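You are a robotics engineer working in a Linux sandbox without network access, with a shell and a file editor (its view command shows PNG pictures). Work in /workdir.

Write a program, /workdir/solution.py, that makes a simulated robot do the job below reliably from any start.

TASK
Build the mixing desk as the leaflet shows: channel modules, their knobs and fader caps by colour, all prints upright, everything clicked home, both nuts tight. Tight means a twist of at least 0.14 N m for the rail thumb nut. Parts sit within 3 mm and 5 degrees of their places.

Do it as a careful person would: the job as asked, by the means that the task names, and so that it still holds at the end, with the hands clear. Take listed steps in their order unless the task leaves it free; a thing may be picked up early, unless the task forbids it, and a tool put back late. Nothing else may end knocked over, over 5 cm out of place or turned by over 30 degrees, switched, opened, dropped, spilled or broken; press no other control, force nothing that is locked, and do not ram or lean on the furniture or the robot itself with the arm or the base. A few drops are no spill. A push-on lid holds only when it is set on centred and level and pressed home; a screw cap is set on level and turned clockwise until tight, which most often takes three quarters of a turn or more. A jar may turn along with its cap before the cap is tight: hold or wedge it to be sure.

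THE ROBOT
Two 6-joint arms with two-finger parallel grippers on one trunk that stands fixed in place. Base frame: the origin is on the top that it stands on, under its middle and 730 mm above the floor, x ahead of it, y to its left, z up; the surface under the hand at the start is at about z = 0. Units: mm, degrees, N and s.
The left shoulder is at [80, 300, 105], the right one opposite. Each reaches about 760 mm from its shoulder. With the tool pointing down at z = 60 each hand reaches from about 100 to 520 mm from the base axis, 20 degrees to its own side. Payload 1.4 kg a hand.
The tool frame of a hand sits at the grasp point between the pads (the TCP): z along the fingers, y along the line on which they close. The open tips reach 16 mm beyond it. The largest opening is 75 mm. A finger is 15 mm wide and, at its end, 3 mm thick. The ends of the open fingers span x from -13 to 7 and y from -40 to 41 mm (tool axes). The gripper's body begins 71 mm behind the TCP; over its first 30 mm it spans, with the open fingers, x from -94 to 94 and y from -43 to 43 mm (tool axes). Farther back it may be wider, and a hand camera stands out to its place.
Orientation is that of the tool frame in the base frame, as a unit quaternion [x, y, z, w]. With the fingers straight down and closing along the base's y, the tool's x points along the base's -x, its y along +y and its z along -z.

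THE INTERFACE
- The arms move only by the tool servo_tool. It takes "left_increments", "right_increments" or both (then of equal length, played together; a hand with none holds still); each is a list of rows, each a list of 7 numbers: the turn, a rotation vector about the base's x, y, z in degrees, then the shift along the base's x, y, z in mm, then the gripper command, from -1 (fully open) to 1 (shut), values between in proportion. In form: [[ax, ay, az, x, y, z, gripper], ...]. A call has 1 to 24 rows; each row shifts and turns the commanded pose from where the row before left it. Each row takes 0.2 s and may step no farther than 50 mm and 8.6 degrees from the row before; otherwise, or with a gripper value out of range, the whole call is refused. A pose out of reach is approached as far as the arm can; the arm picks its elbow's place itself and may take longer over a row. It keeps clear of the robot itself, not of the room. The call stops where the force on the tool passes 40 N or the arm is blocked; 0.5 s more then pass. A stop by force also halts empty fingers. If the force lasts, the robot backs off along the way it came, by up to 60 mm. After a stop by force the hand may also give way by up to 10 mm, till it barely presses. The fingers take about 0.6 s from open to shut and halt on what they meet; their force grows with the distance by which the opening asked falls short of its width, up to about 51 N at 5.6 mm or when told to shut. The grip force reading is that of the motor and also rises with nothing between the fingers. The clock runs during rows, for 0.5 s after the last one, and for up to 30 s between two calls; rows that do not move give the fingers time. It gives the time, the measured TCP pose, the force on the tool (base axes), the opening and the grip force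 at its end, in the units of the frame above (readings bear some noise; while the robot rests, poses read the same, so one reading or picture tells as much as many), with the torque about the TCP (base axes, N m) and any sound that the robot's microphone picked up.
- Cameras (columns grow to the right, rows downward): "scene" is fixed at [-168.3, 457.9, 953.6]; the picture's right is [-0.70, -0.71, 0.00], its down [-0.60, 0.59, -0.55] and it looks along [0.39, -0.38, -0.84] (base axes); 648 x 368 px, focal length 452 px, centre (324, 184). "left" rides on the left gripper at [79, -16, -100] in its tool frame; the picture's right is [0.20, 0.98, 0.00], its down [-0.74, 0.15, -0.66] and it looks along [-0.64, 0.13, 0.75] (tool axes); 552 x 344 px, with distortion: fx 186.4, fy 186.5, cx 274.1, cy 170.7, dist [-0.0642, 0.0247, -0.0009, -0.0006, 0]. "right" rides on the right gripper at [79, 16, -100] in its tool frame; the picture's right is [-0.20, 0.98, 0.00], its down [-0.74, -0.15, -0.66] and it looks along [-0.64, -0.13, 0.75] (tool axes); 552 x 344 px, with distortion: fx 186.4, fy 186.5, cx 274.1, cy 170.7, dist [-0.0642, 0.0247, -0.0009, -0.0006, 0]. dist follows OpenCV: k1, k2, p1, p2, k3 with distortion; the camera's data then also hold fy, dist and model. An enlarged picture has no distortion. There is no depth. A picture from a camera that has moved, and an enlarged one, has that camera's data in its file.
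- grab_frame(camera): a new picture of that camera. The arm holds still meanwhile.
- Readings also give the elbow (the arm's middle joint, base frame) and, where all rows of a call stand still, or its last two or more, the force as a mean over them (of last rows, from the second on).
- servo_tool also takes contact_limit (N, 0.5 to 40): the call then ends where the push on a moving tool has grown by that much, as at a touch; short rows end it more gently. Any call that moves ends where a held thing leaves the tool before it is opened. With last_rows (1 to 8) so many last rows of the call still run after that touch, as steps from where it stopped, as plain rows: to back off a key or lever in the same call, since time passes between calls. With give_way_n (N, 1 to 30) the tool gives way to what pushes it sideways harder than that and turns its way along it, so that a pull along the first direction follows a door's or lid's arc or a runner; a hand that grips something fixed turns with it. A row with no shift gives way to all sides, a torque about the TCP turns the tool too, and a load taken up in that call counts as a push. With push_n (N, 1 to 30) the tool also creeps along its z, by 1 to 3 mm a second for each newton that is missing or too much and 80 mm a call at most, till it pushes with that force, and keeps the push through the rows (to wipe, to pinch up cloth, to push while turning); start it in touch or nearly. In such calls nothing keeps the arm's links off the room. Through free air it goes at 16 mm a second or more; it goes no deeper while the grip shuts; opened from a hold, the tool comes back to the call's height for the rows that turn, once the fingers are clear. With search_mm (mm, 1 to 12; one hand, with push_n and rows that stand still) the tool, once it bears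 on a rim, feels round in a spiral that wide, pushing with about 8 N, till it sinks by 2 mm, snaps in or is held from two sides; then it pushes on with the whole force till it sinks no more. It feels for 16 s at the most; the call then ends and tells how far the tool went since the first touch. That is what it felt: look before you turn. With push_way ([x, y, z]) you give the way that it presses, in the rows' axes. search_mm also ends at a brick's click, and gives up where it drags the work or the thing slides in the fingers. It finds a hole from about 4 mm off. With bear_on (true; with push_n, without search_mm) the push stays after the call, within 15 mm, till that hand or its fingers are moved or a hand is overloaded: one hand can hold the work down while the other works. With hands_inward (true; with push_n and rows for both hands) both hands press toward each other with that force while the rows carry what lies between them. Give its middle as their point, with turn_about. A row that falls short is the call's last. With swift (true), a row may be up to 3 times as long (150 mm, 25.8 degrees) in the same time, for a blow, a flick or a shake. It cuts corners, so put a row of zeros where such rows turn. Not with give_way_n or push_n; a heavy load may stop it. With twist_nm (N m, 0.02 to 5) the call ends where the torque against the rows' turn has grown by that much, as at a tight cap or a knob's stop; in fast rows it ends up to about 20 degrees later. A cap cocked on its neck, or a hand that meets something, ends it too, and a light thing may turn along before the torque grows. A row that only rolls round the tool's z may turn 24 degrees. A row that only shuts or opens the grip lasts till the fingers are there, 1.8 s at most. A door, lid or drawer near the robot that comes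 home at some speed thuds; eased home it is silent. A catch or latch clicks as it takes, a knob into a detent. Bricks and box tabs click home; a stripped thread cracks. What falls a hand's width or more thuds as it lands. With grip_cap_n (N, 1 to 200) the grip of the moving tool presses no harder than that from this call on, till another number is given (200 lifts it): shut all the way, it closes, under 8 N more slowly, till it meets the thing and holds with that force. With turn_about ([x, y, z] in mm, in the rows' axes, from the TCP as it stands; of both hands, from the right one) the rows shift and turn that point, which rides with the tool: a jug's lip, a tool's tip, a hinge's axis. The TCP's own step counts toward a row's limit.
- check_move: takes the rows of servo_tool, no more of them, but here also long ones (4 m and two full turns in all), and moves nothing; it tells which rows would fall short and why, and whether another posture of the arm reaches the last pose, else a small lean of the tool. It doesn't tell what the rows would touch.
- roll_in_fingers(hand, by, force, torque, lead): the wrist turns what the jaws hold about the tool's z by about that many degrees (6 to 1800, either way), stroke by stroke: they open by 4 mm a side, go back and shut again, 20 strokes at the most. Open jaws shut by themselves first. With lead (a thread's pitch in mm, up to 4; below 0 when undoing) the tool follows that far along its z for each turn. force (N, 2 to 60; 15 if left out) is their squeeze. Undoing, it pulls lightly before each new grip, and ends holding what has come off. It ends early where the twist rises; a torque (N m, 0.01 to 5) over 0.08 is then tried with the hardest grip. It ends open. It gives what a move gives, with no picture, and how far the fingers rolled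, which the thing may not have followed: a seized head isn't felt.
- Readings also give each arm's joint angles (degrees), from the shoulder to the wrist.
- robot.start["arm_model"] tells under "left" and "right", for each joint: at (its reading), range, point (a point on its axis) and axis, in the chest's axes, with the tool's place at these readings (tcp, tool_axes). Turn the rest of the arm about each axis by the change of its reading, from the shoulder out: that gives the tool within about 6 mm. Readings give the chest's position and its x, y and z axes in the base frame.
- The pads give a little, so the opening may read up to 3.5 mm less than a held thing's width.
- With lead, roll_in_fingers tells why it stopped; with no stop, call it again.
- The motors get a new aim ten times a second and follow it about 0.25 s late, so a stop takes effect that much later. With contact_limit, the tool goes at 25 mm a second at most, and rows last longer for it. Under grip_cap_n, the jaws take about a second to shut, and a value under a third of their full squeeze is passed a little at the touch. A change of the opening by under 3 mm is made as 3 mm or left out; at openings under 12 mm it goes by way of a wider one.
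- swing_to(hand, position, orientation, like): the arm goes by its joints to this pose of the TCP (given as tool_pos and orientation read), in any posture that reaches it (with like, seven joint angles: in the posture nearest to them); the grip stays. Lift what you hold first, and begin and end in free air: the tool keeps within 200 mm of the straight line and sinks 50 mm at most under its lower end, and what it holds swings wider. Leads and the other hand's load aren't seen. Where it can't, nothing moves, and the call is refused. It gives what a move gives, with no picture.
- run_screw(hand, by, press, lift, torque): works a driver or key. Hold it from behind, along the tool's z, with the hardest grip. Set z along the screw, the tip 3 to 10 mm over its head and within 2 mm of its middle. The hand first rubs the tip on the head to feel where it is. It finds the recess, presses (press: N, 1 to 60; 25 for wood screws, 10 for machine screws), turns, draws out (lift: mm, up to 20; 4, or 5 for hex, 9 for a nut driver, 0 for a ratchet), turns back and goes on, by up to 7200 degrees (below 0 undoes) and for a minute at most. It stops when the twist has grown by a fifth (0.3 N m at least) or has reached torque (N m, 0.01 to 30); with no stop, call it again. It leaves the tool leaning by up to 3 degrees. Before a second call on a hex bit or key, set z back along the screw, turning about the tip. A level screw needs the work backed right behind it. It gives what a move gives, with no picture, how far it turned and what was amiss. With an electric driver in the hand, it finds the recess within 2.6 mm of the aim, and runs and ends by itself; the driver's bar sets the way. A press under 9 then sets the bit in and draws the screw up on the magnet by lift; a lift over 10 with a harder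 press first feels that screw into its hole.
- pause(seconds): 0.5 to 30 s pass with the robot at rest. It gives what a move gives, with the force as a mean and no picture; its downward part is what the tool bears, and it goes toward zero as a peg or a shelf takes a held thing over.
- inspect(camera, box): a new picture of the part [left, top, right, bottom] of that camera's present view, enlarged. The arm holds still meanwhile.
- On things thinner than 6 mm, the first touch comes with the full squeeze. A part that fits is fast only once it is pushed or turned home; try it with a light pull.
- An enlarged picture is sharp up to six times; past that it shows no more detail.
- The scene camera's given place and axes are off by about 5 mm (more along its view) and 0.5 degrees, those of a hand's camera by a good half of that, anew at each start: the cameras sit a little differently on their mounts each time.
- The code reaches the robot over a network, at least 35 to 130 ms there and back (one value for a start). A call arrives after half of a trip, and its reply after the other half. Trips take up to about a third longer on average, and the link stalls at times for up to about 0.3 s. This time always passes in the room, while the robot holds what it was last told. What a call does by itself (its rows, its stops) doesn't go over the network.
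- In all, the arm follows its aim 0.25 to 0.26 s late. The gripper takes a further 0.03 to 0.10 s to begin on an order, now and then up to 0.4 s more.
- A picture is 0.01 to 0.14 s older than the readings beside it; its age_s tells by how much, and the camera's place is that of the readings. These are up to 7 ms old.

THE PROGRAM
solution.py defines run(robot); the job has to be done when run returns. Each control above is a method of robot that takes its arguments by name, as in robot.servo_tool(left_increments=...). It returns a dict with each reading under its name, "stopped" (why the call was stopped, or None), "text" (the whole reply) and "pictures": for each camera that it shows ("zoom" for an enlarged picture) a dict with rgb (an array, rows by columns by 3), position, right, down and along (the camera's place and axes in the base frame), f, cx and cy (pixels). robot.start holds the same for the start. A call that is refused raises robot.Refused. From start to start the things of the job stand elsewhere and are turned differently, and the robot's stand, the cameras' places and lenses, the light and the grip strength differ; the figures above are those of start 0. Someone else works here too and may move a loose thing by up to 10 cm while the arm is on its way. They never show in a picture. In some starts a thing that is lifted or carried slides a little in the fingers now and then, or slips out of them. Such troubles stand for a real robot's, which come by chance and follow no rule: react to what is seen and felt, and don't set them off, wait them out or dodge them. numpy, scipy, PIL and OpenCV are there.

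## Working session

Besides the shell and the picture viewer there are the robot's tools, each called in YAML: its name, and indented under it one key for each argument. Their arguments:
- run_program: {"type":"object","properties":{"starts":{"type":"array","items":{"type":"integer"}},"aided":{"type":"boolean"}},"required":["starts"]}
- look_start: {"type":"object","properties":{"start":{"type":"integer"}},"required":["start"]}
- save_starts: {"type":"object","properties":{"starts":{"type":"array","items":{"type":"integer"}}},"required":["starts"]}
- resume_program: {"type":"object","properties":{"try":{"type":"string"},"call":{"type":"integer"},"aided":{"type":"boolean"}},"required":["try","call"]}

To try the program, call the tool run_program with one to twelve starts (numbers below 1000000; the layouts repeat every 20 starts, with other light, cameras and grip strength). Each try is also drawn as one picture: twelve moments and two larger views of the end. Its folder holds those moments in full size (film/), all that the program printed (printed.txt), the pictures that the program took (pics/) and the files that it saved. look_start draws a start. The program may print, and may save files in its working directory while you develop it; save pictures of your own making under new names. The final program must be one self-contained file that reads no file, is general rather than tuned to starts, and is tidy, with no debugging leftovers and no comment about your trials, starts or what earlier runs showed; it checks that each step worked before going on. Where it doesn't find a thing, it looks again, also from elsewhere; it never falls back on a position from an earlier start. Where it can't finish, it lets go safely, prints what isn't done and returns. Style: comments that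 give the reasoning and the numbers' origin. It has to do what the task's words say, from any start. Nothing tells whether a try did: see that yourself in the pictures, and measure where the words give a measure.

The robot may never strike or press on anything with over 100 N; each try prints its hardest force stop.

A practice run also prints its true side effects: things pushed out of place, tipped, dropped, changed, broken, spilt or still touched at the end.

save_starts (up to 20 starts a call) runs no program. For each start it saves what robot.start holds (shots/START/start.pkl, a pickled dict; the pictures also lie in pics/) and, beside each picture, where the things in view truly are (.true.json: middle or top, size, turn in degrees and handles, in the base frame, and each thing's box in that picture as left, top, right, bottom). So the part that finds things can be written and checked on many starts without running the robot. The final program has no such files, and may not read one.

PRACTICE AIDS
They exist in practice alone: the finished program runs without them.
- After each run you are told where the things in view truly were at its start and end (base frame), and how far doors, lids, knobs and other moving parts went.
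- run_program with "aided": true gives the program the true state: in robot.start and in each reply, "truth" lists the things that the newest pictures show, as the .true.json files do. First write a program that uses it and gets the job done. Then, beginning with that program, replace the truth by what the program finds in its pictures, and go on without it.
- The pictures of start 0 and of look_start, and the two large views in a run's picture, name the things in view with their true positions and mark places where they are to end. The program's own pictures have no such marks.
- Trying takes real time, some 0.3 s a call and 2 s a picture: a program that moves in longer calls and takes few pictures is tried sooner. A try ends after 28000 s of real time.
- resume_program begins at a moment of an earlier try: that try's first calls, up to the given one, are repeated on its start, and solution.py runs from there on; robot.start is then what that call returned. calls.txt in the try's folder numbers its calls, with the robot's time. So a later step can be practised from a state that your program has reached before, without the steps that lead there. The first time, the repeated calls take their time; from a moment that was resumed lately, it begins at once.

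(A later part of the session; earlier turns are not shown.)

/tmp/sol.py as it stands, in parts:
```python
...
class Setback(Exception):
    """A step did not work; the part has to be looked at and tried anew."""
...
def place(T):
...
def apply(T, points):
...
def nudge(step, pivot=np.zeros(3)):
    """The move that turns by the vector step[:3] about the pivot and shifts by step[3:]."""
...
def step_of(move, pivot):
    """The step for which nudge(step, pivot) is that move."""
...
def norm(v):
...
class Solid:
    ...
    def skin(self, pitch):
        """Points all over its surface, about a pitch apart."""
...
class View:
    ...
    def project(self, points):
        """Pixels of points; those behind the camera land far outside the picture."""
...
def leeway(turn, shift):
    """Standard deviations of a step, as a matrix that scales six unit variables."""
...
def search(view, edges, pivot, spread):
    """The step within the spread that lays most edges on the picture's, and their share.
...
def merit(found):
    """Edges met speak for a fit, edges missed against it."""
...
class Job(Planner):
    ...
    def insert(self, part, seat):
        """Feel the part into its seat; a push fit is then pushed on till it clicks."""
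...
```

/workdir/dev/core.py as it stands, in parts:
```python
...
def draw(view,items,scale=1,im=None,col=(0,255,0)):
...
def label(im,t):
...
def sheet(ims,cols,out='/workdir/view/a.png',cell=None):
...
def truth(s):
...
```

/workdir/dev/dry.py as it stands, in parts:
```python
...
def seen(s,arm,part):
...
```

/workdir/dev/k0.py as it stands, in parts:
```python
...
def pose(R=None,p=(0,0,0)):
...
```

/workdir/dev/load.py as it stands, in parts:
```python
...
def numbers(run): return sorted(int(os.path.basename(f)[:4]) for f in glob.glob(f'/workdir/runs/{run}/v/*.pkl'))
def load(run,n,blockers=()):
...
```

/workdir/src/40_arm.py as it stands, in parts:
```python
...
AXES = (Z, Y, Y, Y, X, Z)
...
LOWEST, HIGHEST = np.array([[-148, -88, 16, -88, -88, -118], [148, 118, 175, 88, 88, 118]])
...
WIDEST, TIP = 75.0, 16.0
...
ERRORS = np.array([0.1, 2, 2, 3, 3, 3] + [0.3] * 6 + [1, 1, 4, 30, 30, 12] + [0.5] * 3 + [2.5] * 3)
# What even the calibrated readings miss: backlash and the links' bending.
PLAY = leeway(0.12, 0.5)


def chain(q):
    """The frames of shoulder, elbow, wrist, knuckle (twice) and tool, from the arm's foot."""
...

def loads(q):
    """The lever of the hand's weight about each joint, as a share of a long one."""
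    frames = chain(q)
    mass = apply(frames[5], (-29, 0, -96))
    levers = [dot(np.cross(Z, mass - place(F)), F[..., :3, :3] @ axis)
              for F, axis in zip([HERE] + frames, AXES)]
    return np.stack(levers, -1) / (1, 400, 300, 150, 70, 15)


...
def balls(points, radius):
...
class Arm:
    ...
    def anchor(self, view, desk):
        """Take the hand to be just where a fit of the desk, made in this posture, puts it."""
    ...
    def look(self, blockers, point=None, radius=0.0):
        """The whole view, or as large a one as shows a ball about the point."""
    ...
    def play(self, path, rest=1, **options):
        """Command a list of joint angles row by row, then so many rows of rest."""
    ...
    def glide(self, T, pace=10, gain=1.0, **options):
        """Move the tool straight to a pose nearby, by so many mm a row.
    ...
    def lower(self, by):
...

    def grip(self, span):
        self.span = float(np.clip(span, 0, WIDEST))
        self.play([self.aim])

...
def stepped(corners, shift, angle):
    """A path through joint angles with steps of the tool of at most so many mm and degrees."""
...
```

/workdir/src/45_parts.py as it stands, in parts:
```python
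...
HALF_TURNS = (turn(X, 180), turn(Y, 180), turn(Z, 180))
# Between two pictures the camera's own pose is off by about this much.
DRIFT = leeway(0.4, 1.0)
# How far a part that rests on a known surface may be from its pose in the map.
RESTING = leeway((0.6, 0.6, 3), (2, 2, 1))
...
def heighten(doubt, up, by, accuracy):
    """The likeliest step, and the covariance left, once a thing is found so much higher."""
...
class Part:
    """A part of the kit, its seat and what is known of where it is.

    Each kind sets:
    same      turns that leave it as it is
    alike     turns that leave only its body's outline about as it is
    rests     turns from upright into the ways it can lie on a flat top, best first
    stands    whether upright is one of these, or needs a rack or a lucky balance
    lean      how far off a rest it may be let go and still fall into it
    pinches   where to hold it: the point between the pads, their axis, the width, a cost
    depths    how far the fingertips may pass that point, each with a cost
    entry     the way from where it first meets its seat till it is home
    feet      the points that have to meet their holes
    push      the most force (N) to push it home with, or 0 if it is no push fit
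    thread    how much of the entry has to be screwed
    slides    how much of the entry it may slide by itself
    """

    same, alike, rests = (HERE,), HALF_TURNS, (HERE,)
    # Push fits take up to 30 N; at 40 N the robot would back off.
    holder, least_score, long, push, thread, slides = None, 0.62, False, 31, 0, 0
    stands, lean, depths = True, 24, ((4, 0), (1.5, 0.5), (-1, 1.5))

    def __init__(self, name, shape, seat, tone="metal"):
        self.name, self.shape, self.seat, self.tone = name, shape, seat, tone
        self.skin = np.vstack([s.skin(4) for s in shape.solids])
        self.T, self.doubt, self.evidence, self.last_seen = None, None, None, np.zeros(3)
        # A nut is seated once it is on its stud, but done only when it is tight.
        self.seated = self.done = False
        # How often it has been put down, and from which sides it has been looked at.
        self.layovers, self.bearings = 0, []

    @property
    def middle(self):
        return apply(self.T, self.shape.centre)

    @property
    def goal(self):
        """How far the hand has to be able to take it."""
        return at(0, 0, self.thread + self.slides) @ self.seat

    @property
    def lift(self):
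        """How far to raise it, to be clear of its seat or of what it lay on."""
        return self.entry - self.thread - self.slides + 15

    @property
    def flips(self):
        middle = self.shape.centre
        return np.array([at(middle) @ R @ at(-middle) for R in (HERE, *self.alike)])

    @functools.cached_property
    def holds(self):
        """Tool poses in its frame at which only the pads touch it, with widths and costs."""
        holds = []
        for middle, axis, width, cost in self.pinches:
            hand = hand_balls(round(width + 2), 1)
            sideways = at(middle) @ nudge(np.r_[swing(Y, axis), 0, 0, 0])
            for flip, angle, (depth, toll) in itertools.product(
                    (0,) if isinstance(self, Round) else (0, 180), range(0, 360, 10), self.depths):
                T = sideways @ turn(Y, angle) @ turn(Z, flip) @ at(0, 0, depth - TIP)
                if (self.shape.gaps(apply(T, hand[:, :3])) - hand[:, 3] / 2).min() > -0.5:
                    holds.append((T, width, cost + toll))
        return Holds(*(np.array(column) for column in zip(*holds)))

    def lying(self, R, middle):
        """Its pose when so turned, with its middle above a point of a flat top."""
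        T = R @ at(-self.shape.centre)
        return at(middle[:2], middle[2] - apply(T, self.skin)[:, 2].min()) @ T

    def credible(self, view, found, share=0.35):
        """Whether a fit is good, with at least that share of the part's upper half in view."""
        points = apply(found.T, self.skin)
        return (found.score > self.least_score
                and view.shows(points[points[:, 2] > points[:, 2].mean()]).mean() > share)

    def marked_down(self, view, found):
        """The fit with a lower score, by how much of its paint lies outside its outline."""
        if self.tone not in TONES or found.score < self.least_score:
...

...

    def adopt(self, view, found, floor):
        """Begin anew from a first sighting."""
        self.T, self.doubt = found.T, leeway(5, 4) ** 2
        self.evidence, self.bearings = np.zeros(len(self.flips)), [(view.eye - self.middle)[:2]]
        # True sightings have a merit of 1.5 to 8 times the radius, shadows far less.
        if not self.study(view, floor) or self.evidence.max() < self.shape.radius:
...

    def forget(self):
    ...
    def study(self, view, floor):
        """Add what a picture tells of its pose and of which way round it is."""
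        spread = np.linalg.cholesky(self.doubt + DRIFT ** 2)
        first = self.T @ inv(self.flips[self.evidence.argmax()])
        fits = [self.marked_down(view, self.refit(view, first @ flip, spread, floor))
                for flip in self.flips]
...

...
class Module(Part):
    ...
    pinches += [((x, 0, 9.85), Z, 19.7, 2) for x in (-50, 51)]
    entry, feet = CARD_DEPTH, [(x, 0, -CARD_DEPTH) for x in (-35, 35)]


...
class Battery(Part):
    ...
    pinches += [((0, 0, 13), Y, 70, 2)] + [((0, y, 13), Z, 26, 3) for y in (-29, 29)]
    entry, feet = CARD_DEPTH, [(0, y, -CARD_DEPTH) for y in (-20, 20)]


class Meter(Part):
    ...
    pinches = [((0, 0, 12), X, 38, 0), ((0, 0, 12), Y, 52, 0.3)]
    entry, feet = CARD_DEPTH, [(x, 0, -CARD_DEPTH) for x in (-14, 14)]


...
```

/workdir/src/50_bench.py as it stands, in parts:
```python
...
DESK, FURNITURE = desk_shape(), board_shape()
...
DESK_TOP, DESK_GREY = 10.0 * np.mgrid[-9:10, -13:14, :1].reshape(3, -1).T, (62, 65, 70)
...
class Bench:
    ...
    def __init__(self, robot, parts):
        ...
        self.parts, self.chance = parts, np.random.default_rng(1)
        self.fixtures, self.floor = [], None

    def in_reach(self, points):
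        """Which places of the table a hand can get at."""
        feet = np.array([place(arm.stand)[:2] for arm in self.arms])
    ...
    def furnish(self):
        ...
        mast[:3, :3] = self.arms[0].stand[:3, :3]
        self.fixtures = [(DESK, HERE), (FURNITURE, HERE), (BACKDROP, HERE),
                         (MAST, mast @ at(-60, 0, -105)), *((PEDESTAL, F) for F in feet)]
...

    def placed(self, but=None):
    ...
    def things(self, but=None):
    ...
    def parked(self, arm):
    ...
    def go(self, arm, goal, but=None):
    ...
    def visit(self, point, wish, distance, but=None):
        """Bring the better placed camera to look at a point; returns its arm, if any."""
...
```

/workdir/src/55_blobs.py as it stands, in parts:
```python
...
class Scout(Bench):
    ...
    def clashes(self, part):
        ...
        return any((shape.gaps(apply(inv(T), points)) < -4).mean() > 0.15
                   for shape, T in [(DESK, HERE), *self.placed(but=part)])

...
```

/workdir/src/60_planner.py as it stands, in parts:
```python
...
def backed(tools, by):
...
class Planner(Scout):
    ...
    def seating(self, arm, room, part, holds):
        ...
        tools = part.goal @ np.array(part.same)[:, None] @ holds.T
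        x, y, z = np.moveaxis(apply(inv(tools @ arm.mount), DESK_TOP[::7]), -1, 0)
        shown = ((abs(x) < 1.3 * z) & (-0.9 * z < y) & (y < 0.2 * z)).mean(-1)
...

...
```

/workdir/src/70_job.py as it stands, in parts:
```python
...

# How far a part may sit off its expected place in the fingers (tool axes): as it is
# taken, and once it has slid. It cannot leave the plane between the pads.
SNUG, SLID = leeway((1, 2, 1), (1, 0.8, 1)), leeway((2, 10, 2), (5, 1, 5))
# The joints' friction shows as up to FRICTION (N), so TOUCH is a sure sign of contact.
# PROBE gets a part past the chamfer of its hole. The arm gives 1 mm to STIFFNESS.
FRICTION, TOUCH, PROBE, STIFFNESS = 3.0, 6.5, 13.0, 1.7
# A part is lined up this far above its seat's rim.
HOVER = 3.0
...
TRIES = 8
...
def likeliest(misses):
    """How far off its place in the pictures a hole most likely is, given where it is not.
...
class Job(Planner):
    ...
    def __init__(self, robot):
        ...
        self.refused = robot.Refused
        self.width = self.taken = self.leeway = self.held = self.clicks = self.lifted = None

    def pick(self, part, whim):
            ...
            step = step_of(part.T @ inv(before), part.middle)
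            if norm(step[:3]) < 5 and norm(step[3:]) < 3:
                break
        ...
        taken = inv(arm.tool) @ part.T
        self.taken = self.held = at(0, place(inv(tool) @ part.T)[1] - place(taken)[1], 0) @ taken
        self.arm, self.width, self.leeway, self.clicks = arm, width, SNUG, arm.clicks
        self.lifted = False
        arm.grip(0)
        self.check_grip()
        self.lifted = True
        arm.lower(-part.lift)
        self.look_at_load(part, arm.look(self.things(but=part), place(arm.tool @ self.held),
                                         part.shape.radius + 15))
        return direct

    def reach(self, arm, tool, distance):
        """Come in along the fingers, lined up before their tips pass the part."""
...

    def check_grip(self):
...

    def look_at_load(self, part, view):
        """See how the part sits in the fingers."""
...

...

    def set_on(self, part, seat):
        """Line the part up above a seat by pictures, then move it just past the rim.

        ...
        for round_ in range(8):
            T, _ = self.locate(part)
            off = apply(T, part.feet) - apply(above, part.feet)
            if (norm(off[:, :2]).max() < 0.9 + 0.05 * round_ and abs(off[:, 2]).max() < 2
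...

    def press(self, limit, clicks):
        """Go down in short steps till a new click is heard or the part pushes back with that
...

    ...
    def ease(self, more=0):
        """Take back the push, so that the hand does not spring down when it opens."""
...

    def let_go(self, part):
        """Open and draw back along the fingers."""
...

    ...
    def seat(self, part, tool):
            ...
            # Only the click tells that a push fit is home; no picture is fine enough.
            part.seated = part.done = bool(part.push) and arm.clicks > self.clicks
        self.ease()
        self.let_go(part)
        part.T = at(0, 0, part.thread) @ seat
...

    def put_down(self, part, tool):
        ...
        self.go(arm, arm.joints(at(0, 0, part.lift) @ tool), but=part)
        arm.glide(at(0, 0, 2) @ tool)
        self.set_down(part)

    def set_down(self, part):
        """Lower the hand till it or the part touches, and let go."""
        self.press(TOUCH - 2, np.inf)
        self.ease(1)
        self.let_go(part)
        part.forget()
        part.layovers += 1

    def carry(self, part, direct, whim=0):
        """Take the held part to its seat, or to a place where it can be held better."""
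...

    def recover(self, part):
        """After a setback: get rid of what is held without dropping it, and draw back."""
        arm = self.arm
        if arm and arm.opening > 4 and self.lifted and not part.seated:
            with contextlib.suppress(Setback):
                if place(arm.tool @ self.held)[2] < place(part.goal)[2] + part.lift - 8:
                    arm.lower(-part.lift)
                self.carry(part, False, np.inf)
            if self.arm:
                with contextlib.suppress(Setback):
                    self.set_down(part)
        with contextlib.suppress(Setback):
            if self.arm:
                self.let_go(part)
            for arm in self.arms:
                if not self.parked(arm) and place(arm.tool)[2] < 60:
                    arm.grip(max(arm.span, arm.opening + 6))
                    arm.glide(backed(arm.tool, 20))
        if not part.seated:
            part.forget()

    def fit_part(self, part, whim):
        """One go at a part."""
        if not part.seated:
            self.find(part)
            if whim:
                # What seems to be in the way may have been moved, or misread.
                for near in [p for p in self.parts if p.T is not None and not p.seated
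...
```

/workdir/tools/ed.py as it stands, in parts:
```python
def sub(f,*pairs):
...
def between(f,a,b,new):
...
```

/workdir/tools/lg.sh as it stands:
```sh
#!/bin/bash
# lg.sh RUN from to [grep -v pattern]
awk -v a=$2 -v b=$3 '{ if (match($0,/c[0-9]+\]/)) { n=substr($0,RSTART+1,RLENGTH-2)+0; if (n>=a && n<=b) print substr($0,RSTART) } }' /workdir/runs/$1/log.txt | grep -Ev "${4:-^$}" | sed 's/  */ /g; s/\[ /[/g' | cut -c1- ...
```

```bash
cd /workdir; cat > dev/stiff2.py <<'E'
import numpy as np,sys
sys.path.insert(0,'/workdir/dev')
from load import *
R=np.load('/workdir/dev/stiff.npy')
D=R[1:]-R[:-1];sel=(abs(D[:,14])>6)&(np.minimum(R[1:,14],R[:-1,14])>-5)
print(sel.sum())
for j in range(6):
    x,y=D[sel,6+j],D[sel,j];out=[]
    for flip in (0,1):
        a,b=(x,y) if not flip else (y,x);w=np.ones(len(a))
        for _ in range(20):
            c=(w*w*a)@b/((w*w*a)@a);r=b-c*a;w=1/(1+(r/(2*np.median(abs(r))+1e-6))**2)
        out.append(c if not flip else 1/c)
    print(j,np.round(out,3),'sd tau',x.std().round(2),'res',np.median(abs(y-out[0]*x)).round(3))
for j in (3,4):
    big=abs(R[:,6+j])>1;print(j,np.round(np.percentile(R[big,j]/R[big,6+j],[10,25,50,75,90]),2),big.sum())
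for s in range(20):
    L=[(t['name'],t['tilt']) for t in truth(s) if t['tilt']>5]
    print(s,L,end='; ')
E
python dev/stiff2.py
```

```text
691
0 [-0.12 -0.18] sd tau 1.26 res 0.062
1 [-0.11 -0.13] sd tau 4.48 res 0.16
2 [-0.16 -0.19] sd tau 3.24 res 0.167
3 [0.82 9.1 ] sd tau 0.44 res 0.544
4 [-0.5  -2.98] sd tau 0.44 res 0.173
5 [ 0.04 -8.54] sd tau 0.1 res 0.069
3 [-4.9  -4.2  -3.68 -3.1  -2.31] 211
4 [-5.   -4.39 -4.03 -3.81 -3.6 ] 537
0 [('green channel knob', 87), ('yellow channel knob', 90), ('plug-in battery pack', 28)]; 1 [('red fader cap', 42), ('green fader cap', 28)]; 2 [('red channel knob', 90)]; 3 [('green channel module', 94), ('blue channel knob', 87)]; 4 [('module clamp rail', 90), ('green channel knob', 180)]; 5 [('module clamp rail', 6), ('yellow fader cap', 30), ('plug-in battery pack', 90)]; 6 []; 7 [('module clamp rail', 7), ('red fader cap', 37), ('green channel knob', 90), ('yellow fader cap', 32), ('level meter module', 23)]; 8 [('green channel module', 90), ('plug-in battery pack', 6)]; 9 [('red channel knob', 90), ('green channel module', 83), ('yellow fader cap', 30)]; 10 [('blue fader cap', 33)]; 11 [('yellow channel knob', 87)]; 12 [('module clamp rail', 8), ('yellow fader cap', 90)]; 13 [('module clamp rail', 7), ('plug-in battery pack', 33)]; 14 []; 15 [('module clamp rail', 12)]; 16 [('module clamp rail', 6), ('green fader cap', 29), ('level meter module', 23), ('plug-in battery pack', 90)]; 17 [('module clamp rail', 9)]; 18 [('module clamp rail', 6)]; 19 [('green fader cap', 90), ('yellow fader cap', 90), ('blue channel knob', 90), ('plug-in battery pack', 35)]; 
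```

```bash
cd /workdir; tools/lg.sh 026_start70 846 892 "desk|slide" | cut -c1-125 | head -40;  tools/lg.sh 026_start79 838 872 "desk|slide|snapshot" | cut -c1-125 | head -24
```

```text
c847] study yellow fader cap 847 True [-132.9 377.2 -28.9] tilt 1.2 ev [126. 92. 95. 93.]
c852] load 852 0.76 108 open 15.6 [0.5 2.4 0.8 -0.6 -0. 0.4]
c852] SEAT yellow fader cap lean 7 q [-67. 41. 58. 74. -6. 109.]
c854] load 854 0.62 115 open 15.6 [0.6 2.5 0.6 -0.4 0.3 0.2]
c854] at [0. -1.2 19.5] tilt [0. -0.2] feet [4. -1.2 -4. -1.2] F [0.57 -1.65 1.1 ]
c856] load 856 0.57 125 open 15.6 [-0.9 2.2 -0.5 -0.5 0.7 0. ]
c856] at [-0.8 -0.6 11.5] tilt [-1.4 0.2] feet [3.2 -0.5 -4.8 -0.6] F [0.94 -3.29 0.7 ]
c858] load 858 0.61 125 open 15.6 [-0.8 2.2 -0.8 -0.6 0.7 0.1]
c858] at [0.1 0.2 14.3] tilt [-0.4 0.1] feet [4.1 0.2 -3.9 0.2] F [-0.24 0.82 -0.3 ]
c860] load 860 0.65 97 open 15.4 [0.1 -2.6 0.6 -0.6 -0.1 -1.2]
c860] at [-0.2 0.1 14.3] tilt [1.2 5. ] feet [3.8 0.1 -4.2 0.2] F [0.17 2.09 -0.5 ]
c862] load 862 0.61 102 open 15.4 [0.2 3.6 0.4 0.3 0.3 -0.5]
c862] at [2.2 1.2 10.7] tilt [0.8 -5.8] feet [6.2 1.2 -1.8 1.2] F [-0.4 -1.27 0.3 ]
c864] load 864 0.66 105 open 15.4 [-0.4 4.6 1.2 0.2 0.5 -0.1]
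c864] at [-1.7 -2.5 13. ] tilt [-0.8 -1.8] feet [2.3 -2.5 -5.7 -2.4] F [-0.35 1.83 -1. ]
c866] load 866 0.76 103 open 15.4 [-0. 0. 0. -0. 0. 0.]
c866] at [2. 0.4 13.9] tilt [-0.5 -3.5] feet [6. 0.3 -2. 0.4] F [0.33 0.37 -1.4 ]
c868] load 868 0.80 103 open 15.4 [-0.4 0.9 0.3 -0.6 0.1 1. ]
c868] at [0.3 -0.1 12. ] tilt [-0.5 -1.5] feet [4.3 -0.2 -3.7 -0.1] F [-0.49 2.65 -0.1 ]
c876] press False -0.5:6 -1.2:4 -4.0:1 -8.5:2 -9.9:6 -10.4:10 side [0.7 3.8]
c877] load 877 0.77 99 open 15.4 [1.3 -3.5 -1.2 -3.6 0.3 3.9]
c877] at [-0.4 0.2 -1.7] tilt [1.3 3.6] feet [3.6 0.3 -4.4 0.1] F [-0.06 -3.31 9.8 ]
c882] press False -0.9:12 -1.7:13 -2.3:14 -2.7:17 -3.3:20 side [0.8 0.2]
c884] load 884 0.79 102 open 15.4 [0.2 0.1 0.6 0.2 -0.2 -0.3]
c884] at [5. -0.2 10.1] tilt [0.3 0.3] feet [9. -0.1 1. -0.2] F [-3.55 8.31 -2.4 ]
c886] load 886 0.76 103 open 15.4 [-0.5 1.6 0.4 -0.2 0.1 0.6]
c886] at [2.8 0.8 10.7] tilt [-0.2 -1.5] feet [6.8 0.8 -1.2 0.8] F [1.15 0.61 0.4 ]
c888] load 888 0.82 105 open 15.4 [-0.9 1. 0.8 -0.6 0.2 0.9]
c888] at [-2.1 -3.7 12. ] tilt [-1.6 0.1] feet [1.9 -3.7 -6.1 -3.7] F [1.37 0.79 -0.5 ]
c888] PRINT yellow fader cap: the left arm cannot reach
c891] press False -0.8:3 -1.7:3 -2.0:7 side [2.6 -1.3]
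c839] study green fader cap 839 True [42.1 345.7 -27.2] tilt 90.0 ev [49. 30. 31. 30.]
c840] study green fader cap 840 True [42. 345.7 -27.2] tilt 90.0 ev [98. 57. 61. 59.]
c840] choose green fader cap left cost 9.0 lean 50 w 15.6 hold [-9.3 0. 19.1] 40
c843] study green fader cap 843 True [44. 347.8 -26.1] tilt 91.0 ev [169. 96. 104. 98.]
c843] choose green fader cap right cost 11.4 lean 51 w 15.6 hold [-10.9 0. 21. ] 40
c847] study green fader cap 847 True [41.4 343.9 -26.6] tilt 90.4 ev [238. 141. 145. 144.]
c847] choose green fader cap left cost 10.1 lean 50 w 15.6 hold [-9.3 0. 19.1] 40
c851] study green fader cap 851 True [43.7 346.3 -26.2] tilt 91.0 ev [312. 184. 191. 186.]
c851] PRINT green fader cap: its place stays unclear
c854] SURVEY 1 green fader cap [43.7 346.3 -26.2]
c857] study green fader cap 857 True [42.2 345.1 -26.8] tilt 90.5 ev [41. 52. 41. 49.]
c860] study green fader cap 860 True [41.1 343.1 -26.9] tilt 89.8 ev [82. 105. 85. 88.]
c860] choose green fader cap left cost 8.4 lean 50 w 15.6 hold [-9.3 -0. 19.1] 40
c862] study green fader cap 862 True [44. 346.4 -26. ] tilt 90.9 ev [123. 171. 126. 129.]
c862] choose green fader cap right cost 10.6 lean 51 w 15.6 hold [-10.9 0. 21. ] 40
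c867] study green fader cap 867 True [40.9 343.6 -27. ] tilt 90.3 ev [170. 241. 173. 170.]
c867] choose green fader cap right cost 10.2 lean 50 w 15.6 hold [-10.9 -0. 21. ] 40
c869] study green fader cap 869 True [36.7 344.2 -27. ] tilt 89.9 ev [214. 304. 216. 205.]
c869] PRINT green fader cap: its place stays unclear
c872] SURVEY 1 green fader cap [36.7 344.2 -27. ]
```

```bash
cd /workdir; cat > tools/clicks.py <<'E'
import sys,glob,re
from collections import defaultdict
out=defaultdict(list)
for d in sorted(glob.glob(f'/workdir/runs/{sys.argv[1]}*')):
    for l in open(d+'/log.txt'):
        m=re.search(r'SEAT (.*) lean (\d+)',l)
        if m: name=m[1];kind=name.split()[-1] if name.split()[0] not in('master','phones') else name.split()[0]
        if re.search(r'(press|push) True',l):
            F=[int(x) for x in re.findall(r':(-?\d+)',l.split('True')[1])]
            if F: out[kind].append(max(F))
for k,v in out.items(): print(k,sorted(v))
E
python tools/clicks.py 026; cat src/10_geometry.py | sed -n 1,75p
```

```text
module [10, 11, 12, 12, 13, 13, 13, 13, 13, 14, 15, 15, 15, 16, 16, 16, 16, 16, 17, 17, 17, 17, 17, 17, 17, 18, 18, 18, 18, 18, 18, 19, 19, 20, 20, 20, 20, 20, 20, 20, 20, 21, 21, 22, 23, 24, 24, 31]
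knob [10, 11, 12, 13, 13, 13, 13, 13, 13, 14, 14, 14, 14, 14, 15, 15, 16, 16, 16, 16, 17, 17, 17, 17, 18, 18, 18, 18, 19, 20, 20, 20, 20, 20, 21, 22, 27]
cap [1, 3, 4, 5, 6, 6, 6, 6, 7, 7, 7, 8, 8, 8, 8, 8, 9, 9, 10, 10, 10, 10, 10, 11, 11, 12, 12, 12, 13, 13, 14, 15, 15]
battery [15, 16, 19, 19, 20, 20, 22]
meter [12, 14, 15, 15, 16, 17, 17]
master [15, 16, 17, 18, 20, 20, 20]
phones [13, 14, 15, 16, 17, 17, 20]
aerial [11, 13, 13, 13, 15]
import contextlib
import functools
import itertools
from collections import namedtuple

import cv2
import numpy as np
from numpy.linalg import inv
from scipy.ndimage import gaussian_filter1d, maximum_filter1d
from scipy.optimize import linprog
from scipy.sparse.csgraph import shortest_path
from scipy.spatial.transform import Rotation


class Setback(Exception):
    """A step did not work; the part has to be looked at and tried anew."""


# --------------------------------------------------------------------------
# Poses: 4 x 4 matrices or arrays of them, in mm and degrees
# --------------------------------------------------------------------------

X, Y, Z = np.eye(3)
HERE = np.eye(4)


def at(*place):
    T = np.eye(4)
    T[:3, 3] = np.hstack(place)
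    return T


def turn(axis, angle):
    """A turn about a unit axis; an array of angles gives an array of poses."""
    angle = np.radians(np.asarray(angle, float))[..., None, None]
    x, y, z = axis
    K = np.array([[0, -z, y, 0], [z, 0, -x, 0], [-y, x, 0, 0], [0, 0, 0, 0]])
    return HERE + np.sin(angle) * K + (1 - np.cos(angle)) * (K @ K)


def place(T):
    return T[..., :3, 3]


def rotvec(T):
    return Rotation.from_matrix(T[..., :3, :3]).as_rotvec(degrees=True)


def apply(T, points):
    turned = np.asarray(points, float) @ T[..., :3, :3].swapaxes(-1, -2)
    return turned + (place(T)[..., None, :] if np.ndim(points) > 1 else place(T))


def nudge(step, pivot=np.zeros(3)):
    """The move that turns by the vector step[:3] about the pivot and shifts by step[3:]."""
    return at(pivot + step[3:]) @ turn(unit(step[:3]), norm(step[:3])) @ at(-pivot)


def step_of(move, pivot):
    """The step for which nudge(step, pivot) is that move."""
    return np.r_[rotvec(move), apply(move, pivot) - pivot]


def norm(v):
    return np.linalg.norm(v, axis=-1)


def unit(v):
    return v / (norm(v)[..., None] + 1e-12)


def dot(a, b):
    return (a * b).sum(-1)
```

```bash
cd /workdir/dev; python - <<'E'
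from load import *
ims=[]
for s,ns in ((70,(852,856,860,862)),(72,(645,649,651,655)),(79,(None,)),(75,(693,697,701,705))):
    for n in ns:
        if n is None: continue
        run=f'026_start{s}';n=min(numbers(run),key=lambda x:abs(x-n))
        v=load(run,n);u=(v.project(apply(v.d['frames'][5],(0,0,14)))*3).astype(int);im=draw(v,[],3);r=int(3*24*v.focal[0]/135)
        im=cv2.copyMakeBorder(im,r,r,r,r,0)[u[1]:u[1]+2*r,u[0]:u[0]+2*r];ims.append(label(cv2.resize(im,(270,270),interpolation=cv2.INTER_AREA),f'{s} {n} f{v.focal[0]:.0f}'))
sheet(ims,4)
E
```

```text
(no output)
```

View /workdir/view/a.png

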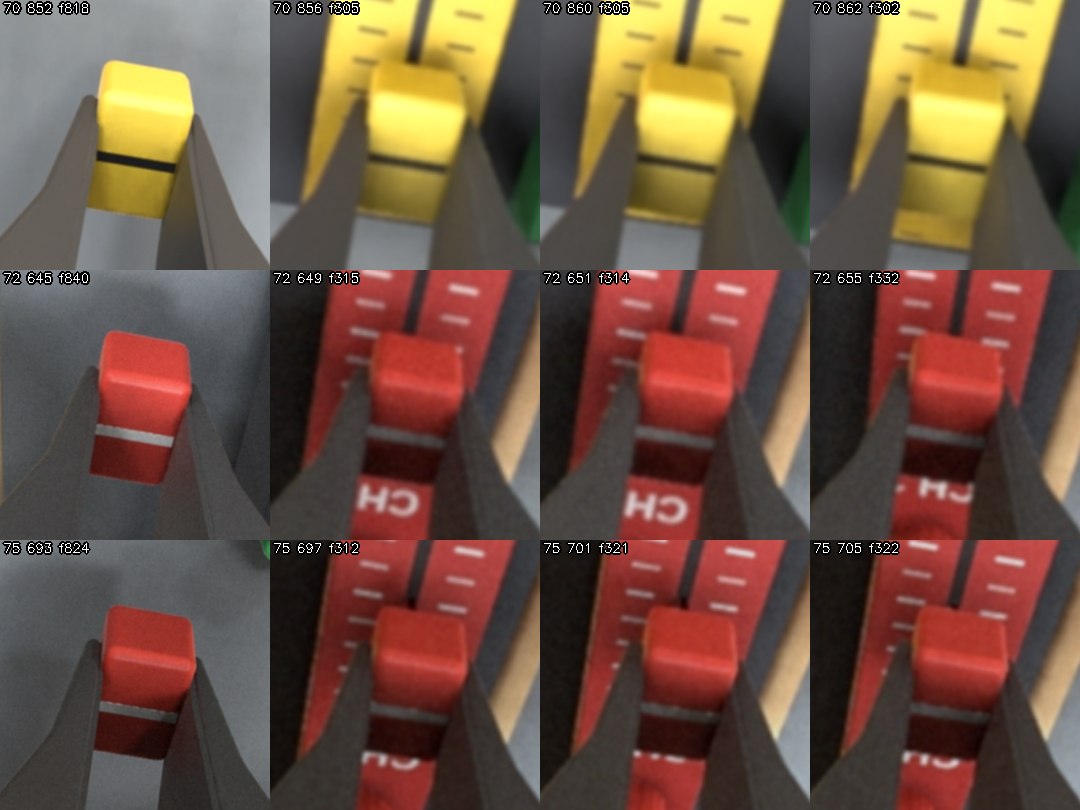

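```bash
cd /workdir; python - <<'E'
import re,glob,numpy as np
R=[]
for s in (62,68,70,72,79):
    name=''
    for l in open(f'runs/026_start{s}/log.txt'):
        m=re.search(r'SEAT (.*) lean',l)
        if m: name=m[1]
        m=re.search(r'\]   desk (\d+) ([\d.]+) (\d+) \[(.*)\]',l)
        if m: R.append((s,int(m[1]),name,float(m[2]),int(m[3]),np.array(m[4].split(),float)))
sc=np.array([r[3] for r in R]);ln=np.array([r[4] for r in R]);st=np.array([np.linalg.norm(r[5][3:]) for r in R])
print(len(R),np.percentile(sc,[0,1,5,25,50,95]),np.percentile(ln,[0,1,5,25,50]),np.percentile(st,[50,90,99,100]))
for r in R:
    if r[3]<0.6 or r[4]<250: print(r[:5],r[5][3:])
E
```

```text
695 [0.49 0.63 0.67 0.72 0.74 0.83] [ 256.    293.94  537.9  1361.5  2086.  ] [0.83066239 1.91049732 2.76043671 4.02119385]
(72, 1263, 'aerial', 0.49, 942) [ 0.7  0.6 -0.4]
(72, 1265, 'aerial', 0.57, 795) [ 0.2  1.  -0.2]
(72, 1270, 'aerial', 0.5, 801) [-0.8  0.3 -0.8]
(72, 1283, 'aerial', 0.51, 793) [-0.1 -0.4  1.3]
```

```bash
cd /workdir; rm -rf bak_026; cp -r src bak_026; cat tools/ed.py; cat > /tmp/e1.py <<'E'
from ed import *
A='/workdir/src/40_arm.py'
sub(A,('''# What even the calibrated readings miss: backlash and the links' bending.
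PLAY = leeway(0.12, 0.5)
''','''# What even the calibrated readings miss: backlash and the links' bending.
PLAY = leeway(0.12, 0.5)
# Degrees by which each joint gives way to 1 N m, as read while pressing.
SOFTNESS = np.array([0.15, 0.12, 0.17, 4, 4, 4])
'''))
between(A,'def loads(q):','@functools.cache\ndef hand_shape','''def levers(q, point):
    """About each joint, the lever of a downward force on a point of the tool."""
    frames = chain(q)
    point = apply(frames[5], point)
    return np.stack([dot(np.cross(Z, point - place(F)), F[..., :3, :3] @ axis)
                     for F, axis in zip([HERE] + frames, AXES)], -1)


def loads(q):
    """The levers of the hand's weight, each as a share of a long one."""
    return levers(q, (-29, 0, -96)) / (1, 400, 300, 150, 70, 15)


''')
sub(A,('''    def grip(self, span):''','''    def bear(self, force, point=TIP * Z):
        """Press straight down with a point of the tool that is in touch with something.

        The wrist is so soft that a hand which is merely sent downwards pushes along
        the line from wrist to fingertips: that cocks a part and shoves the desk. So
        each joint is commanded ahead of its reading by just its share of the force.
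        """
        aim = self.q + SOFTNESS * levers(self.q, point) * force / 1000
        self.play(stepped([self.aim, np.clip(aim, LOWEST - 1.5, HIGHEST + 1.5)], 20, 6)[1:])

    def relax(self):
        """Take back all push. The links spring back too, so it takes two goes."""
        for _ in range(2):
            self.bear(0)

    def grip(self, span):'''))

P='/workdir/src/45_parts.py'
sub(P,('''# Between two pictures the camera's own pose is off by about this much.
DRIFT = leeway(0.4, 1.0)
''','''# Between two pictures the camera's own pose is off by about DRIFT. Far from the desk,
# where the calibration is less sure, or after a nudge, a part may seem as far as ASTRAY.
DRIFT, ASTRAY = leeway(0.4, 1.0), leeway((2, 2, 5), (7, 7, 2.5))
'''),('''        spread = np.linalg.cholesky(self.doubt + DRIFT ** 2)
        first = self.T @ inv(self.flips[self.evidence.argmax()])
''','''        T, spread = self.T, np.linalg.cholesky(self.doubt + DRIFT ** 2)
        near, far = (fit([(self.shape, T)], view, within) for within in (spread, ASTRAY))
        if far.score > near.score + 0.05:
            T, spread = far.T, leeway(2, 2)
        first = T @ inv(self.flips[self.evidence.argmax()])
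'''))

B='/workdir/src/50_bench.py'
sub(B,('''        self.fixtures, self.floor = [], None
''','''        self.fixtures, self.floor = [], None
        # The desk stands loose on its board; all is placed from where it stood at first.
        self.desk = HERE
'''),('''self.fixtures = [(DESK, HERE), (FURN''','''self.fixtures = [(DESK, self.desk), (FURN'''))
open(B,'a').write('''
    def fit_desk(self, view, spread, guess=HERE):
        """Fit the desk with the parts whose cards have clicked into it. The pose returned is
        the move by which they seem to lie off their places."""
        items = [(DESK, self.desk), *((p.shape, p.seat) for p in self.parts if p.done and p.carded)]
        found = fit([(shape, guess @ T) for shape, T in items], view, spread, np.zeros(3))
        return found._replace(T=found.T @ inv(self.desk))

    def check_desk(self):
        """See whether the desk has been shifted, by up to 12 cm, and take its seats along."""
        middle = place(self.desk)
        arm = self.visit(middle, lambda q, eyes: 0, 260)
        if not arm:
            return
        view = arm.look([], middle, 200)
        shifts = sorted(24.0 * np.mgrid[-5:6, -5:6, :1].reshape(3, -1).T, key=norm)
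        fits = (self.fit_desk(view, leeway((0.5, 0.5, 5), (10, 10, 2)), at(s)) for s in shifts)
        found = next(filter(good_desk, fits), None)
        if found is None:
            return
        step = step_of(self.fit_desk(view, leeway(1, 4), found.T).T, middle) * (0, 0, 1, 1, 1, 0)
        # Anything less may as well be the calibration's error.
        if norm(step[3:]) > 2.5 or abs(step[2]) > 0.7:
            move = nudge(step, middle)
            self.desk = move @ self.desk
            for part in self.parts:
                part.seat, part.T = move @ part.seat, move @ part.T if part.seated else part.T
            self.furnish()
''')
sub(P,('''    stands    whether upright''','''    carded    whether it plugs in by a card, and so ends just where it should
    stands    whether upright'''),
('''    stands, lean, depths = True, 24,''','''    carded, stands, lean, depths = False, True, 24,'''),
('''    entry, feet = CARD_DEPTH, [(x, 0, -CARD_DEPTH) for x in (-35, 35)]''','''    carded, entry, feet = True, CARD_DEPTH, [(x, 0, -CARD_DEPTH) for x in (-35, 35)]'''),
('''    entry, feet = CARD_DEPTH, [(0, y, -CARD_DEPTH) for y in (-20, 20)]''','''    carded, entry, feet = True, CARD_DEPTH, [(0, y, -CARD_DEPTH) for y in (-20, 20)]'''),
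('''    entry, feet = CARD_DEPTH, [(x, 0, -CARD_DEPTH) for x in (-14, 14)]''','''    carded, entry, feet = True, CARD_DEPTH, [(x, 0, -CARD_DEPTH) for x in (-14, 14)]'''),
('''    def adopt(self, view, found, floor):
        """Begin anew from a first sighting."""
        self.T, self.doubt = found.T, leeway(5, 4) ** 2
        self.evidence, self.bearings = np.zeros(len(self.flips)), [(view.eye - self.middle)[:2]]
''','''    def suppose(self, T):
        """Begin anew from a rough pose."""
        self.T, self.doubt = T, leeway(5, 4) ** 2
        self.evidence, self.bearings = np.zeros(len(self.flips)), []

    def adopt(self, view, found, floor):
        """Begin anew from a first sighting."""
        self.suppose(found.T)
        self.bearings.append((view.eye - self.middle)[:2])
'''))
sub('/workdir/src/55_blobs.py',('[(DESK, HERE), *self.placed(but=part)]','[(DESK, self.desk), *self.placed(but=part)]'))
sub('/workdir/src/60_planner.py',('''        x, y, z = np.moveaxis(apply(inv(tools @ arm.mount), DESK_TOP[::7]), -1, 0)''','''        x, y, z = np.moveaxis(apply(inv(tools @ arm.mount) @ self.desk, DESK_TOP[::7]), -1, 0)'''))

J='/workdir/src/70_job.py'
between(J,'# How far a part may sit off its expected','# A part is lined up this far','''# How far a part may sit off its expected place in the fingers (tool axes): as it is
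# taken, and once that has been seen.
SNUG, FIRM = leeway((1, 2, 1), (1, 0.8, 1)), leeway(0.3, 0.15)
# The joints' friction shows as up to 5 N, so TOUCH is a sure sign of contact. PROBE
# gets a part past the chamfer of its hole. PULL is well short of the desk's weight.
TOUCH, PROBE, PULL = 6.5, 12.0, 12.0
''')
sub(J,('''self.width = self.taken = self.leeway = self.held = self.clicks = self.lifted = None''','''self.width = self.held = self.doubt = self.clicks = self.lifted = None'''),
('''            if norm(step[:3]) < 5 and norm(step[3:]) < 3:''','''            if norm(step[:3]) < 6 and norm(step[3:]) < 9:'''))
between(J,'        self.taken = self.held = at(0, place','    def reach(self','''        self.held = at(0, place(inv(tool) @ part.T)[1] - place(taken)[1], 0) @ taken
        self.arm, self.width, self.doubt, self.clicks = arm, width, SNUG ** 2, arm.clicks
        self.lifted = False
        arm.grip(0)
        self.check_grip()
        self.lifted = True
        arm.lower(-part.lift)
        self.look_at_load(part)
        return direct

''')
between(J,'    def look_at_load(self','    def set_on(self','''    def fit_load(self, part, view):
        """Fits of the held part: about where it was in the fingers, and as if it had slid.

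        A picture cannot tell a slide along its line of sight from a small part's blur,
        so slides are taken to go mostly downwards, and to stay between the pads.
        """
        self.check_grip()
        tool, aside = self.arm.tool, part.shape.radius / 10
        axes, down = np.kron(np.eye(2), tool[:3, :3]), np.r_[0, 0, 0, tool[2, :3] * (4, 0, 4)]
        sliding = leeway((2, 10, 2), (aside, 0.8, aside)) ** 2 + np.outer(down, down)
        fits = [fit([(part.shape, tool @ self.held)], view, axes @ np.linalg.cholesky(doubt))
                for doubt in (self.doubt + FIRM ** 2, sliding)]
        return [found._replace(T=inv(tool) @ found.T, covariance=axes.T @ found.covariance @ axes)
                for found in fits]

    def look_at_load(self, part):
        """See from close by how the part sits in the fingers."""
        arm = self.arm
        view = arm.look(self.things(but=part), apply(arm.tool @ self.held, part.shape.centre),
                        part.shape.radius + 15)
        firm, slid = self.fit_load(part, view)
        found = slid if slid.score > firm.score + 0.1 and merit(slid) > merit(firm) else firm
        if found.score < part.least_score - 0.15:
            raise Setback("it is not to be seen between the fingers")
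        self.held, self.doubt = found.T, found.covariance
        arm.load = balls(apply(self.held, part.skin[::3]), 2)

    def look_at_desk(self, arm, view, loose):
        """Fit the desk. Where hardly any of it is in view, the calibration has to do."""
        view.blockers += [(p.shape, p.T) for p in self.parts
                          if p.T is not None and p is not loose and not (p.done and p.carded)]
        near, far = (self.fit_desk(view, spread) for spread in (arm.spread(), leeway(1.5, 5)))
        desk = far if far.score > max(near.score + 0.05, 0.6) else near
        if desk.length < 150:
            return desk._replace(T=HERE, information=np.zeros((6, 6)))
        if desk.score < 0.45:
            raise Setback("the desk is not where it was")
        return desk

    def locate(self, part):
        """Where the held part is on the desk. The picture that shows the desk is too coarse
        for a knob or cap over its own colour, so it is only asked whether the part has slid."""
        arm = self.arm
        view = arm.look([], apply(arm.tool @ self.held, part.shape.centre), 75)
        firm, slid = self.fit_load(part, view)
        if firm.score < max(slid.score - 0.08, part.least_score - 0.15):
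            self.look_at_load(part)
        view.blockers.append((part.shape, arm.tool @ self.held))
        arm.anchor(view, self.look_at_desk(arm, view, part))
        return arm.tool @ self.held

''')
sub(J,('''            T, _ = self.locate(part)
            off =''','''            T = self.locate(part)
            off ='''))
between(J,'    def press(self','    def let_go(self','''    @property
    def clicked(self):
        return self.arm.clicks > self.clicks

    def touch(self, limit=TOUCH):
        """Go down in short steps till the part pushes back."""
        for _ in range(20):
            if self.clicked or self.arm.force[2] > limit:
                break
            self.arm.lower(min(1.5 + (limit - self.arm.force[2]) / 4, 5))

    def press(self, part, limit):
        """Press straight down over its feet, harder step by step, till it clicks."""
        for _ in range(12):
            if self.clicked or self.arm.force[2] > limit - 1.5:
                break
            force = min(max(self.arm.force[2], TOUCH) + 6, limit + 2)
            self.arm.bear(force, apply(self.held, part.feet).mean(0))

    def draw_out(self, by):
        """Lift the part off or out of its seat, without pulling the desk along."""
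        arm, goal = self.arm, at(0, 0, by) @ self.arm.tool
        arm.relax()
        for _ in range(int(by / 3) + 3):
            left = place(goal)[2] - place(arm.tool)[2]
            if left < 1.5:
                break
            arm.lower(-min(left, 6))
            if arm.force[2] < -PULL:
                arm.relax()
                raise Setback("it is stuck")

    def touched(self, part, height):
        """The part rests on a rim of known height. That tells its distance from the camera,
        which the pictures leave in doubt."""
        tool = self.arm.tool
        step, self.doubt = heighten(self.doubt + FIRM ** 2, tool[2, :3],
                                    height - place(tool @ self.held)[2], 0.6)
        self.held = nudge(step, apply(self.held, part.shape.centre)) @ self.held

    def insert(self, part, seat):
        """Feel the part into its seat; a push fit is then pushed on till it clicks."""
        rim, misses, jams = place(seat)[2] + part.entry, [], 0
        while len(misses) < TRIES and jams < 2:
            self.set_on(part, at(likeliest(misses), 0) @ seat)
            self.touch()
            self.press(part, min(PROBE, part.push))
            if self.clicked:
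                return
            T = self.locate(part)
            misses.append((place(T) - place(seat))[:2])
            if place(T)[2] < rim - 2.5:
                self.press(part, part.push)
                if self.clicked or not part.push:
                    return
                jams += 1
            else:
                self.touched(part, rim)
            self.draw_out(rim + HOVER - place(self.arm.tool @ self.held)[2])
        raise Setback("it does not go in")

''')
sub(J,('''            part.seated = part.done = bool(part.push) and arm.clicks > self.clicks
        self.ease()
''','''            part.seated = part.done = bool(part.push) and self.clicked
        arm.relax()
'''),('''        self.press(TOUCH - 2, np.inf)
        self.ease(1)
        self.let_go(part)
''','''        self.touch(TOUCH - 2)
        self.arm.relax()
        self.arm.lower(-1)
        self.let_go(part)
'''))
between(J,'    def recover(self','    def fit_part(self','''    def recover(self, part):
        """After a setback: get rid of what is held without dropping it, draw back, and look
        whether the desk is still in its place."""
        arm = self.arm
        if arm and arm.opening > 4 and self.lifted and not part.seated:
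            with contextlib.suppress(Setback):
                self.draw_out(place(part.goal)[2] + part.lift - place(arm.tool @ self.held)[2])
                self.carry(part, False, np.inf)
        stranded = bool(self.arm and arm.opening > 4 and not part.seated)
        with contextlib.suppress(Setback):
            if stranded:
                self.touch(TOUCH - 2)
        with contextlib.suppress(Setback):
            if self.arm:
                arm.relax()
                self.let_go(part)
            for arm in self.arms:
                if not self.parked(arm) and place(arm.tool)[2] < 60:
                    arm.grip(max(arm.span, arm.opening + 6))
                    arm.glide(backed(arm.tool, 20))
        if stranded:
            part.suppose(part.T)
        elif not part.seated:
            part.forget()
        self.check_desk()

''')
sub(J,('''        arm.glide(at(0, 0, 2) @ tool)
        self.set_down(part)

    def set_down(self, part):
        """Lower the hand till it or the part touches, and let go."""
        self.touch(TOUCH - 2)
        self.arm.relax()
        self.arm.lower(-1)
''','''        arm.glide(at(0, 0, 2) @ tool)
        self.touch(TOUCH - 2)
        arm.relax()
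        arm.lower(-1)
'''))
E
PYTHONPATH=tools python /tmp/e1.py && grep -n "def put_down" -A12 src/70_job.py; head -20 dev/core.py
```

```text
def sub(f,*pairs):
    f='/workdir/src/'+f if '/' not in f else f
    s=open(f).read()
    for a,b in pairs:
        assert a in s,(f,a);s=s.replace(a,b)
    open(f,'w').write(s)
def between(f,a,b,new):
    f='/workdir/src/'+f if '/' not in f else f
    s=open(f).read();i=s.index(a);j=s.index(b,i+1) if b else len(s);open(f,'w').write(s[:i]+new+s[j:])
253:    def put_down(self, part, tool):
254-        arm = self.arm
255-        self.go(arm, arm.joints(at(0, 0, part.lift) @ tool), but=part)
256-        arm.glide(at(0, 0, 2) @ tool)
257-        self.touch(TOUCH - 2)
258-        arm.relax()
259-        arm.lower(-1)
260-        self.let_go(part)
261-        part.forget()
262-        part.layovers += 1
263-
264-    def carry(self, part, direct, whim=0):
265-        """Take the held part to its seat, or to a place where it can be held better."""
import glob,pickle,time,sys,json,os
for f in sorted(glob.glob('/workdir/src/*.py')): exec(compile(open(f).read(),f,'exec'))
np.set_printoptions(suppress=True,linewidth=200,precision=2)
cv2.setNumThreads(1)
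def draw(view,items,scale=1,im=None,col=(0,255,0)):
    if im is None: im=cv2.resize(np.clip(view.rgb[...,::-1],0,255).astype(np.uint8),None,fx=scale,fy=scale,interpolation=cv2.INTER_CUBIC)
    for shape,T in items:
        e=view.edges(shape,T)
        for p,w in zip(e.pixel,e.weight):
            u=(p+.5)*scale-.5;cv2.circle(im,(int(u[0]*16),int(u[1]*16)),12,col if w>.5 else (255,0,255),-1,cv2.LINE_AA,4)
    return im
def crop(im,view,shape,T,scale,pad=15,size=None):
    uv=view.project(apply(T,shape.corners))*scale;a=np.maximum(uv.min(0)-pad,0).astype(int);b=np.minimum(uv.max(0)+pad,im.shape[1::-1]).astype(int)
    return im[a[1]:b[1],a[0]:b[0]]
def label(im,t):
    im=np.ascontiguousarray(im);cv2.putText(im,t,(3,12),0,.42,(0,0,0),3);cv2.putText(im,t,(3,12),0,.42,(255,255,255),1);return im
def sheet(ims,cols,out='/workdir/view/a.png',cell=None):
    ims=[i for i in ims if i.size]
    if cell: ims=[cv2.resize(i,None,fx=min(cell[0]/i.shape[1],cell[1]/i.shape[0]),fy=min(cell[0]/i.shape[1],cell[1]/i.shape[0]),interpolation=cv2.INTER_AREA) for i in ims]
    h=max(i.shape[0] for i in ims);w=max(i.shape[1] for i in ims);M=np.zeros(((len(ims)+cols-1)//cols*h,cols*w,3),np.uint8)
```

```bash
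cd /workdir; python - <<'E'
import sys;sys.path.insert(0,'dev')
from core import *
print(sorted({t['name'] for s in range(3) for t in truth(s)}))
print([t for t in truth(0) if 'desk' in t['name']])
E
cat > /tmp/e2.py <<'E'
from ed import *
J='70_job.py'
sub(J,('''        if desk.length < 150:
            return desk._replace(T=HERE, information=np.zeros((6, 6)))
        if desk.score < 0.45:
            raise Setback("the desk is not where it was")
        return desk
''','''        if desk.score > 0.45:
            return desk
        if desk.length > 150:
            raise Setback("the desk is not where it was")
        return desk._replace(T=HERE, information=np.zeros((6, 6)))
'''),('''        for _ in range(20):
            if self.clicked or self.arm.force[2] > limit:''','''        for _ in range(50):
            if self.clicked or self.arm.force[2] > limit:'''),
('self.draw_out(rim + HOVER - place','self.draw_out(rim + HOVER + 2 - place'))
E
PYTHONPATH=tools python /tmp/e2.py
```

```text
['blue channel knob', 'blue channel module', 'blue fader cap', 'green channel knob', 'green channel module', 'green fader cap', 'headphone level knob', 'level meter module', 'module clamp rail', 'plug-in battery pack', 'rail thumb nut', 'red channel knob', 'red channel module', 'red fader cap', 'stub aerial', 'yellow channel knob', 'yellow channel module', 'yellow fader cap']
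[]
```

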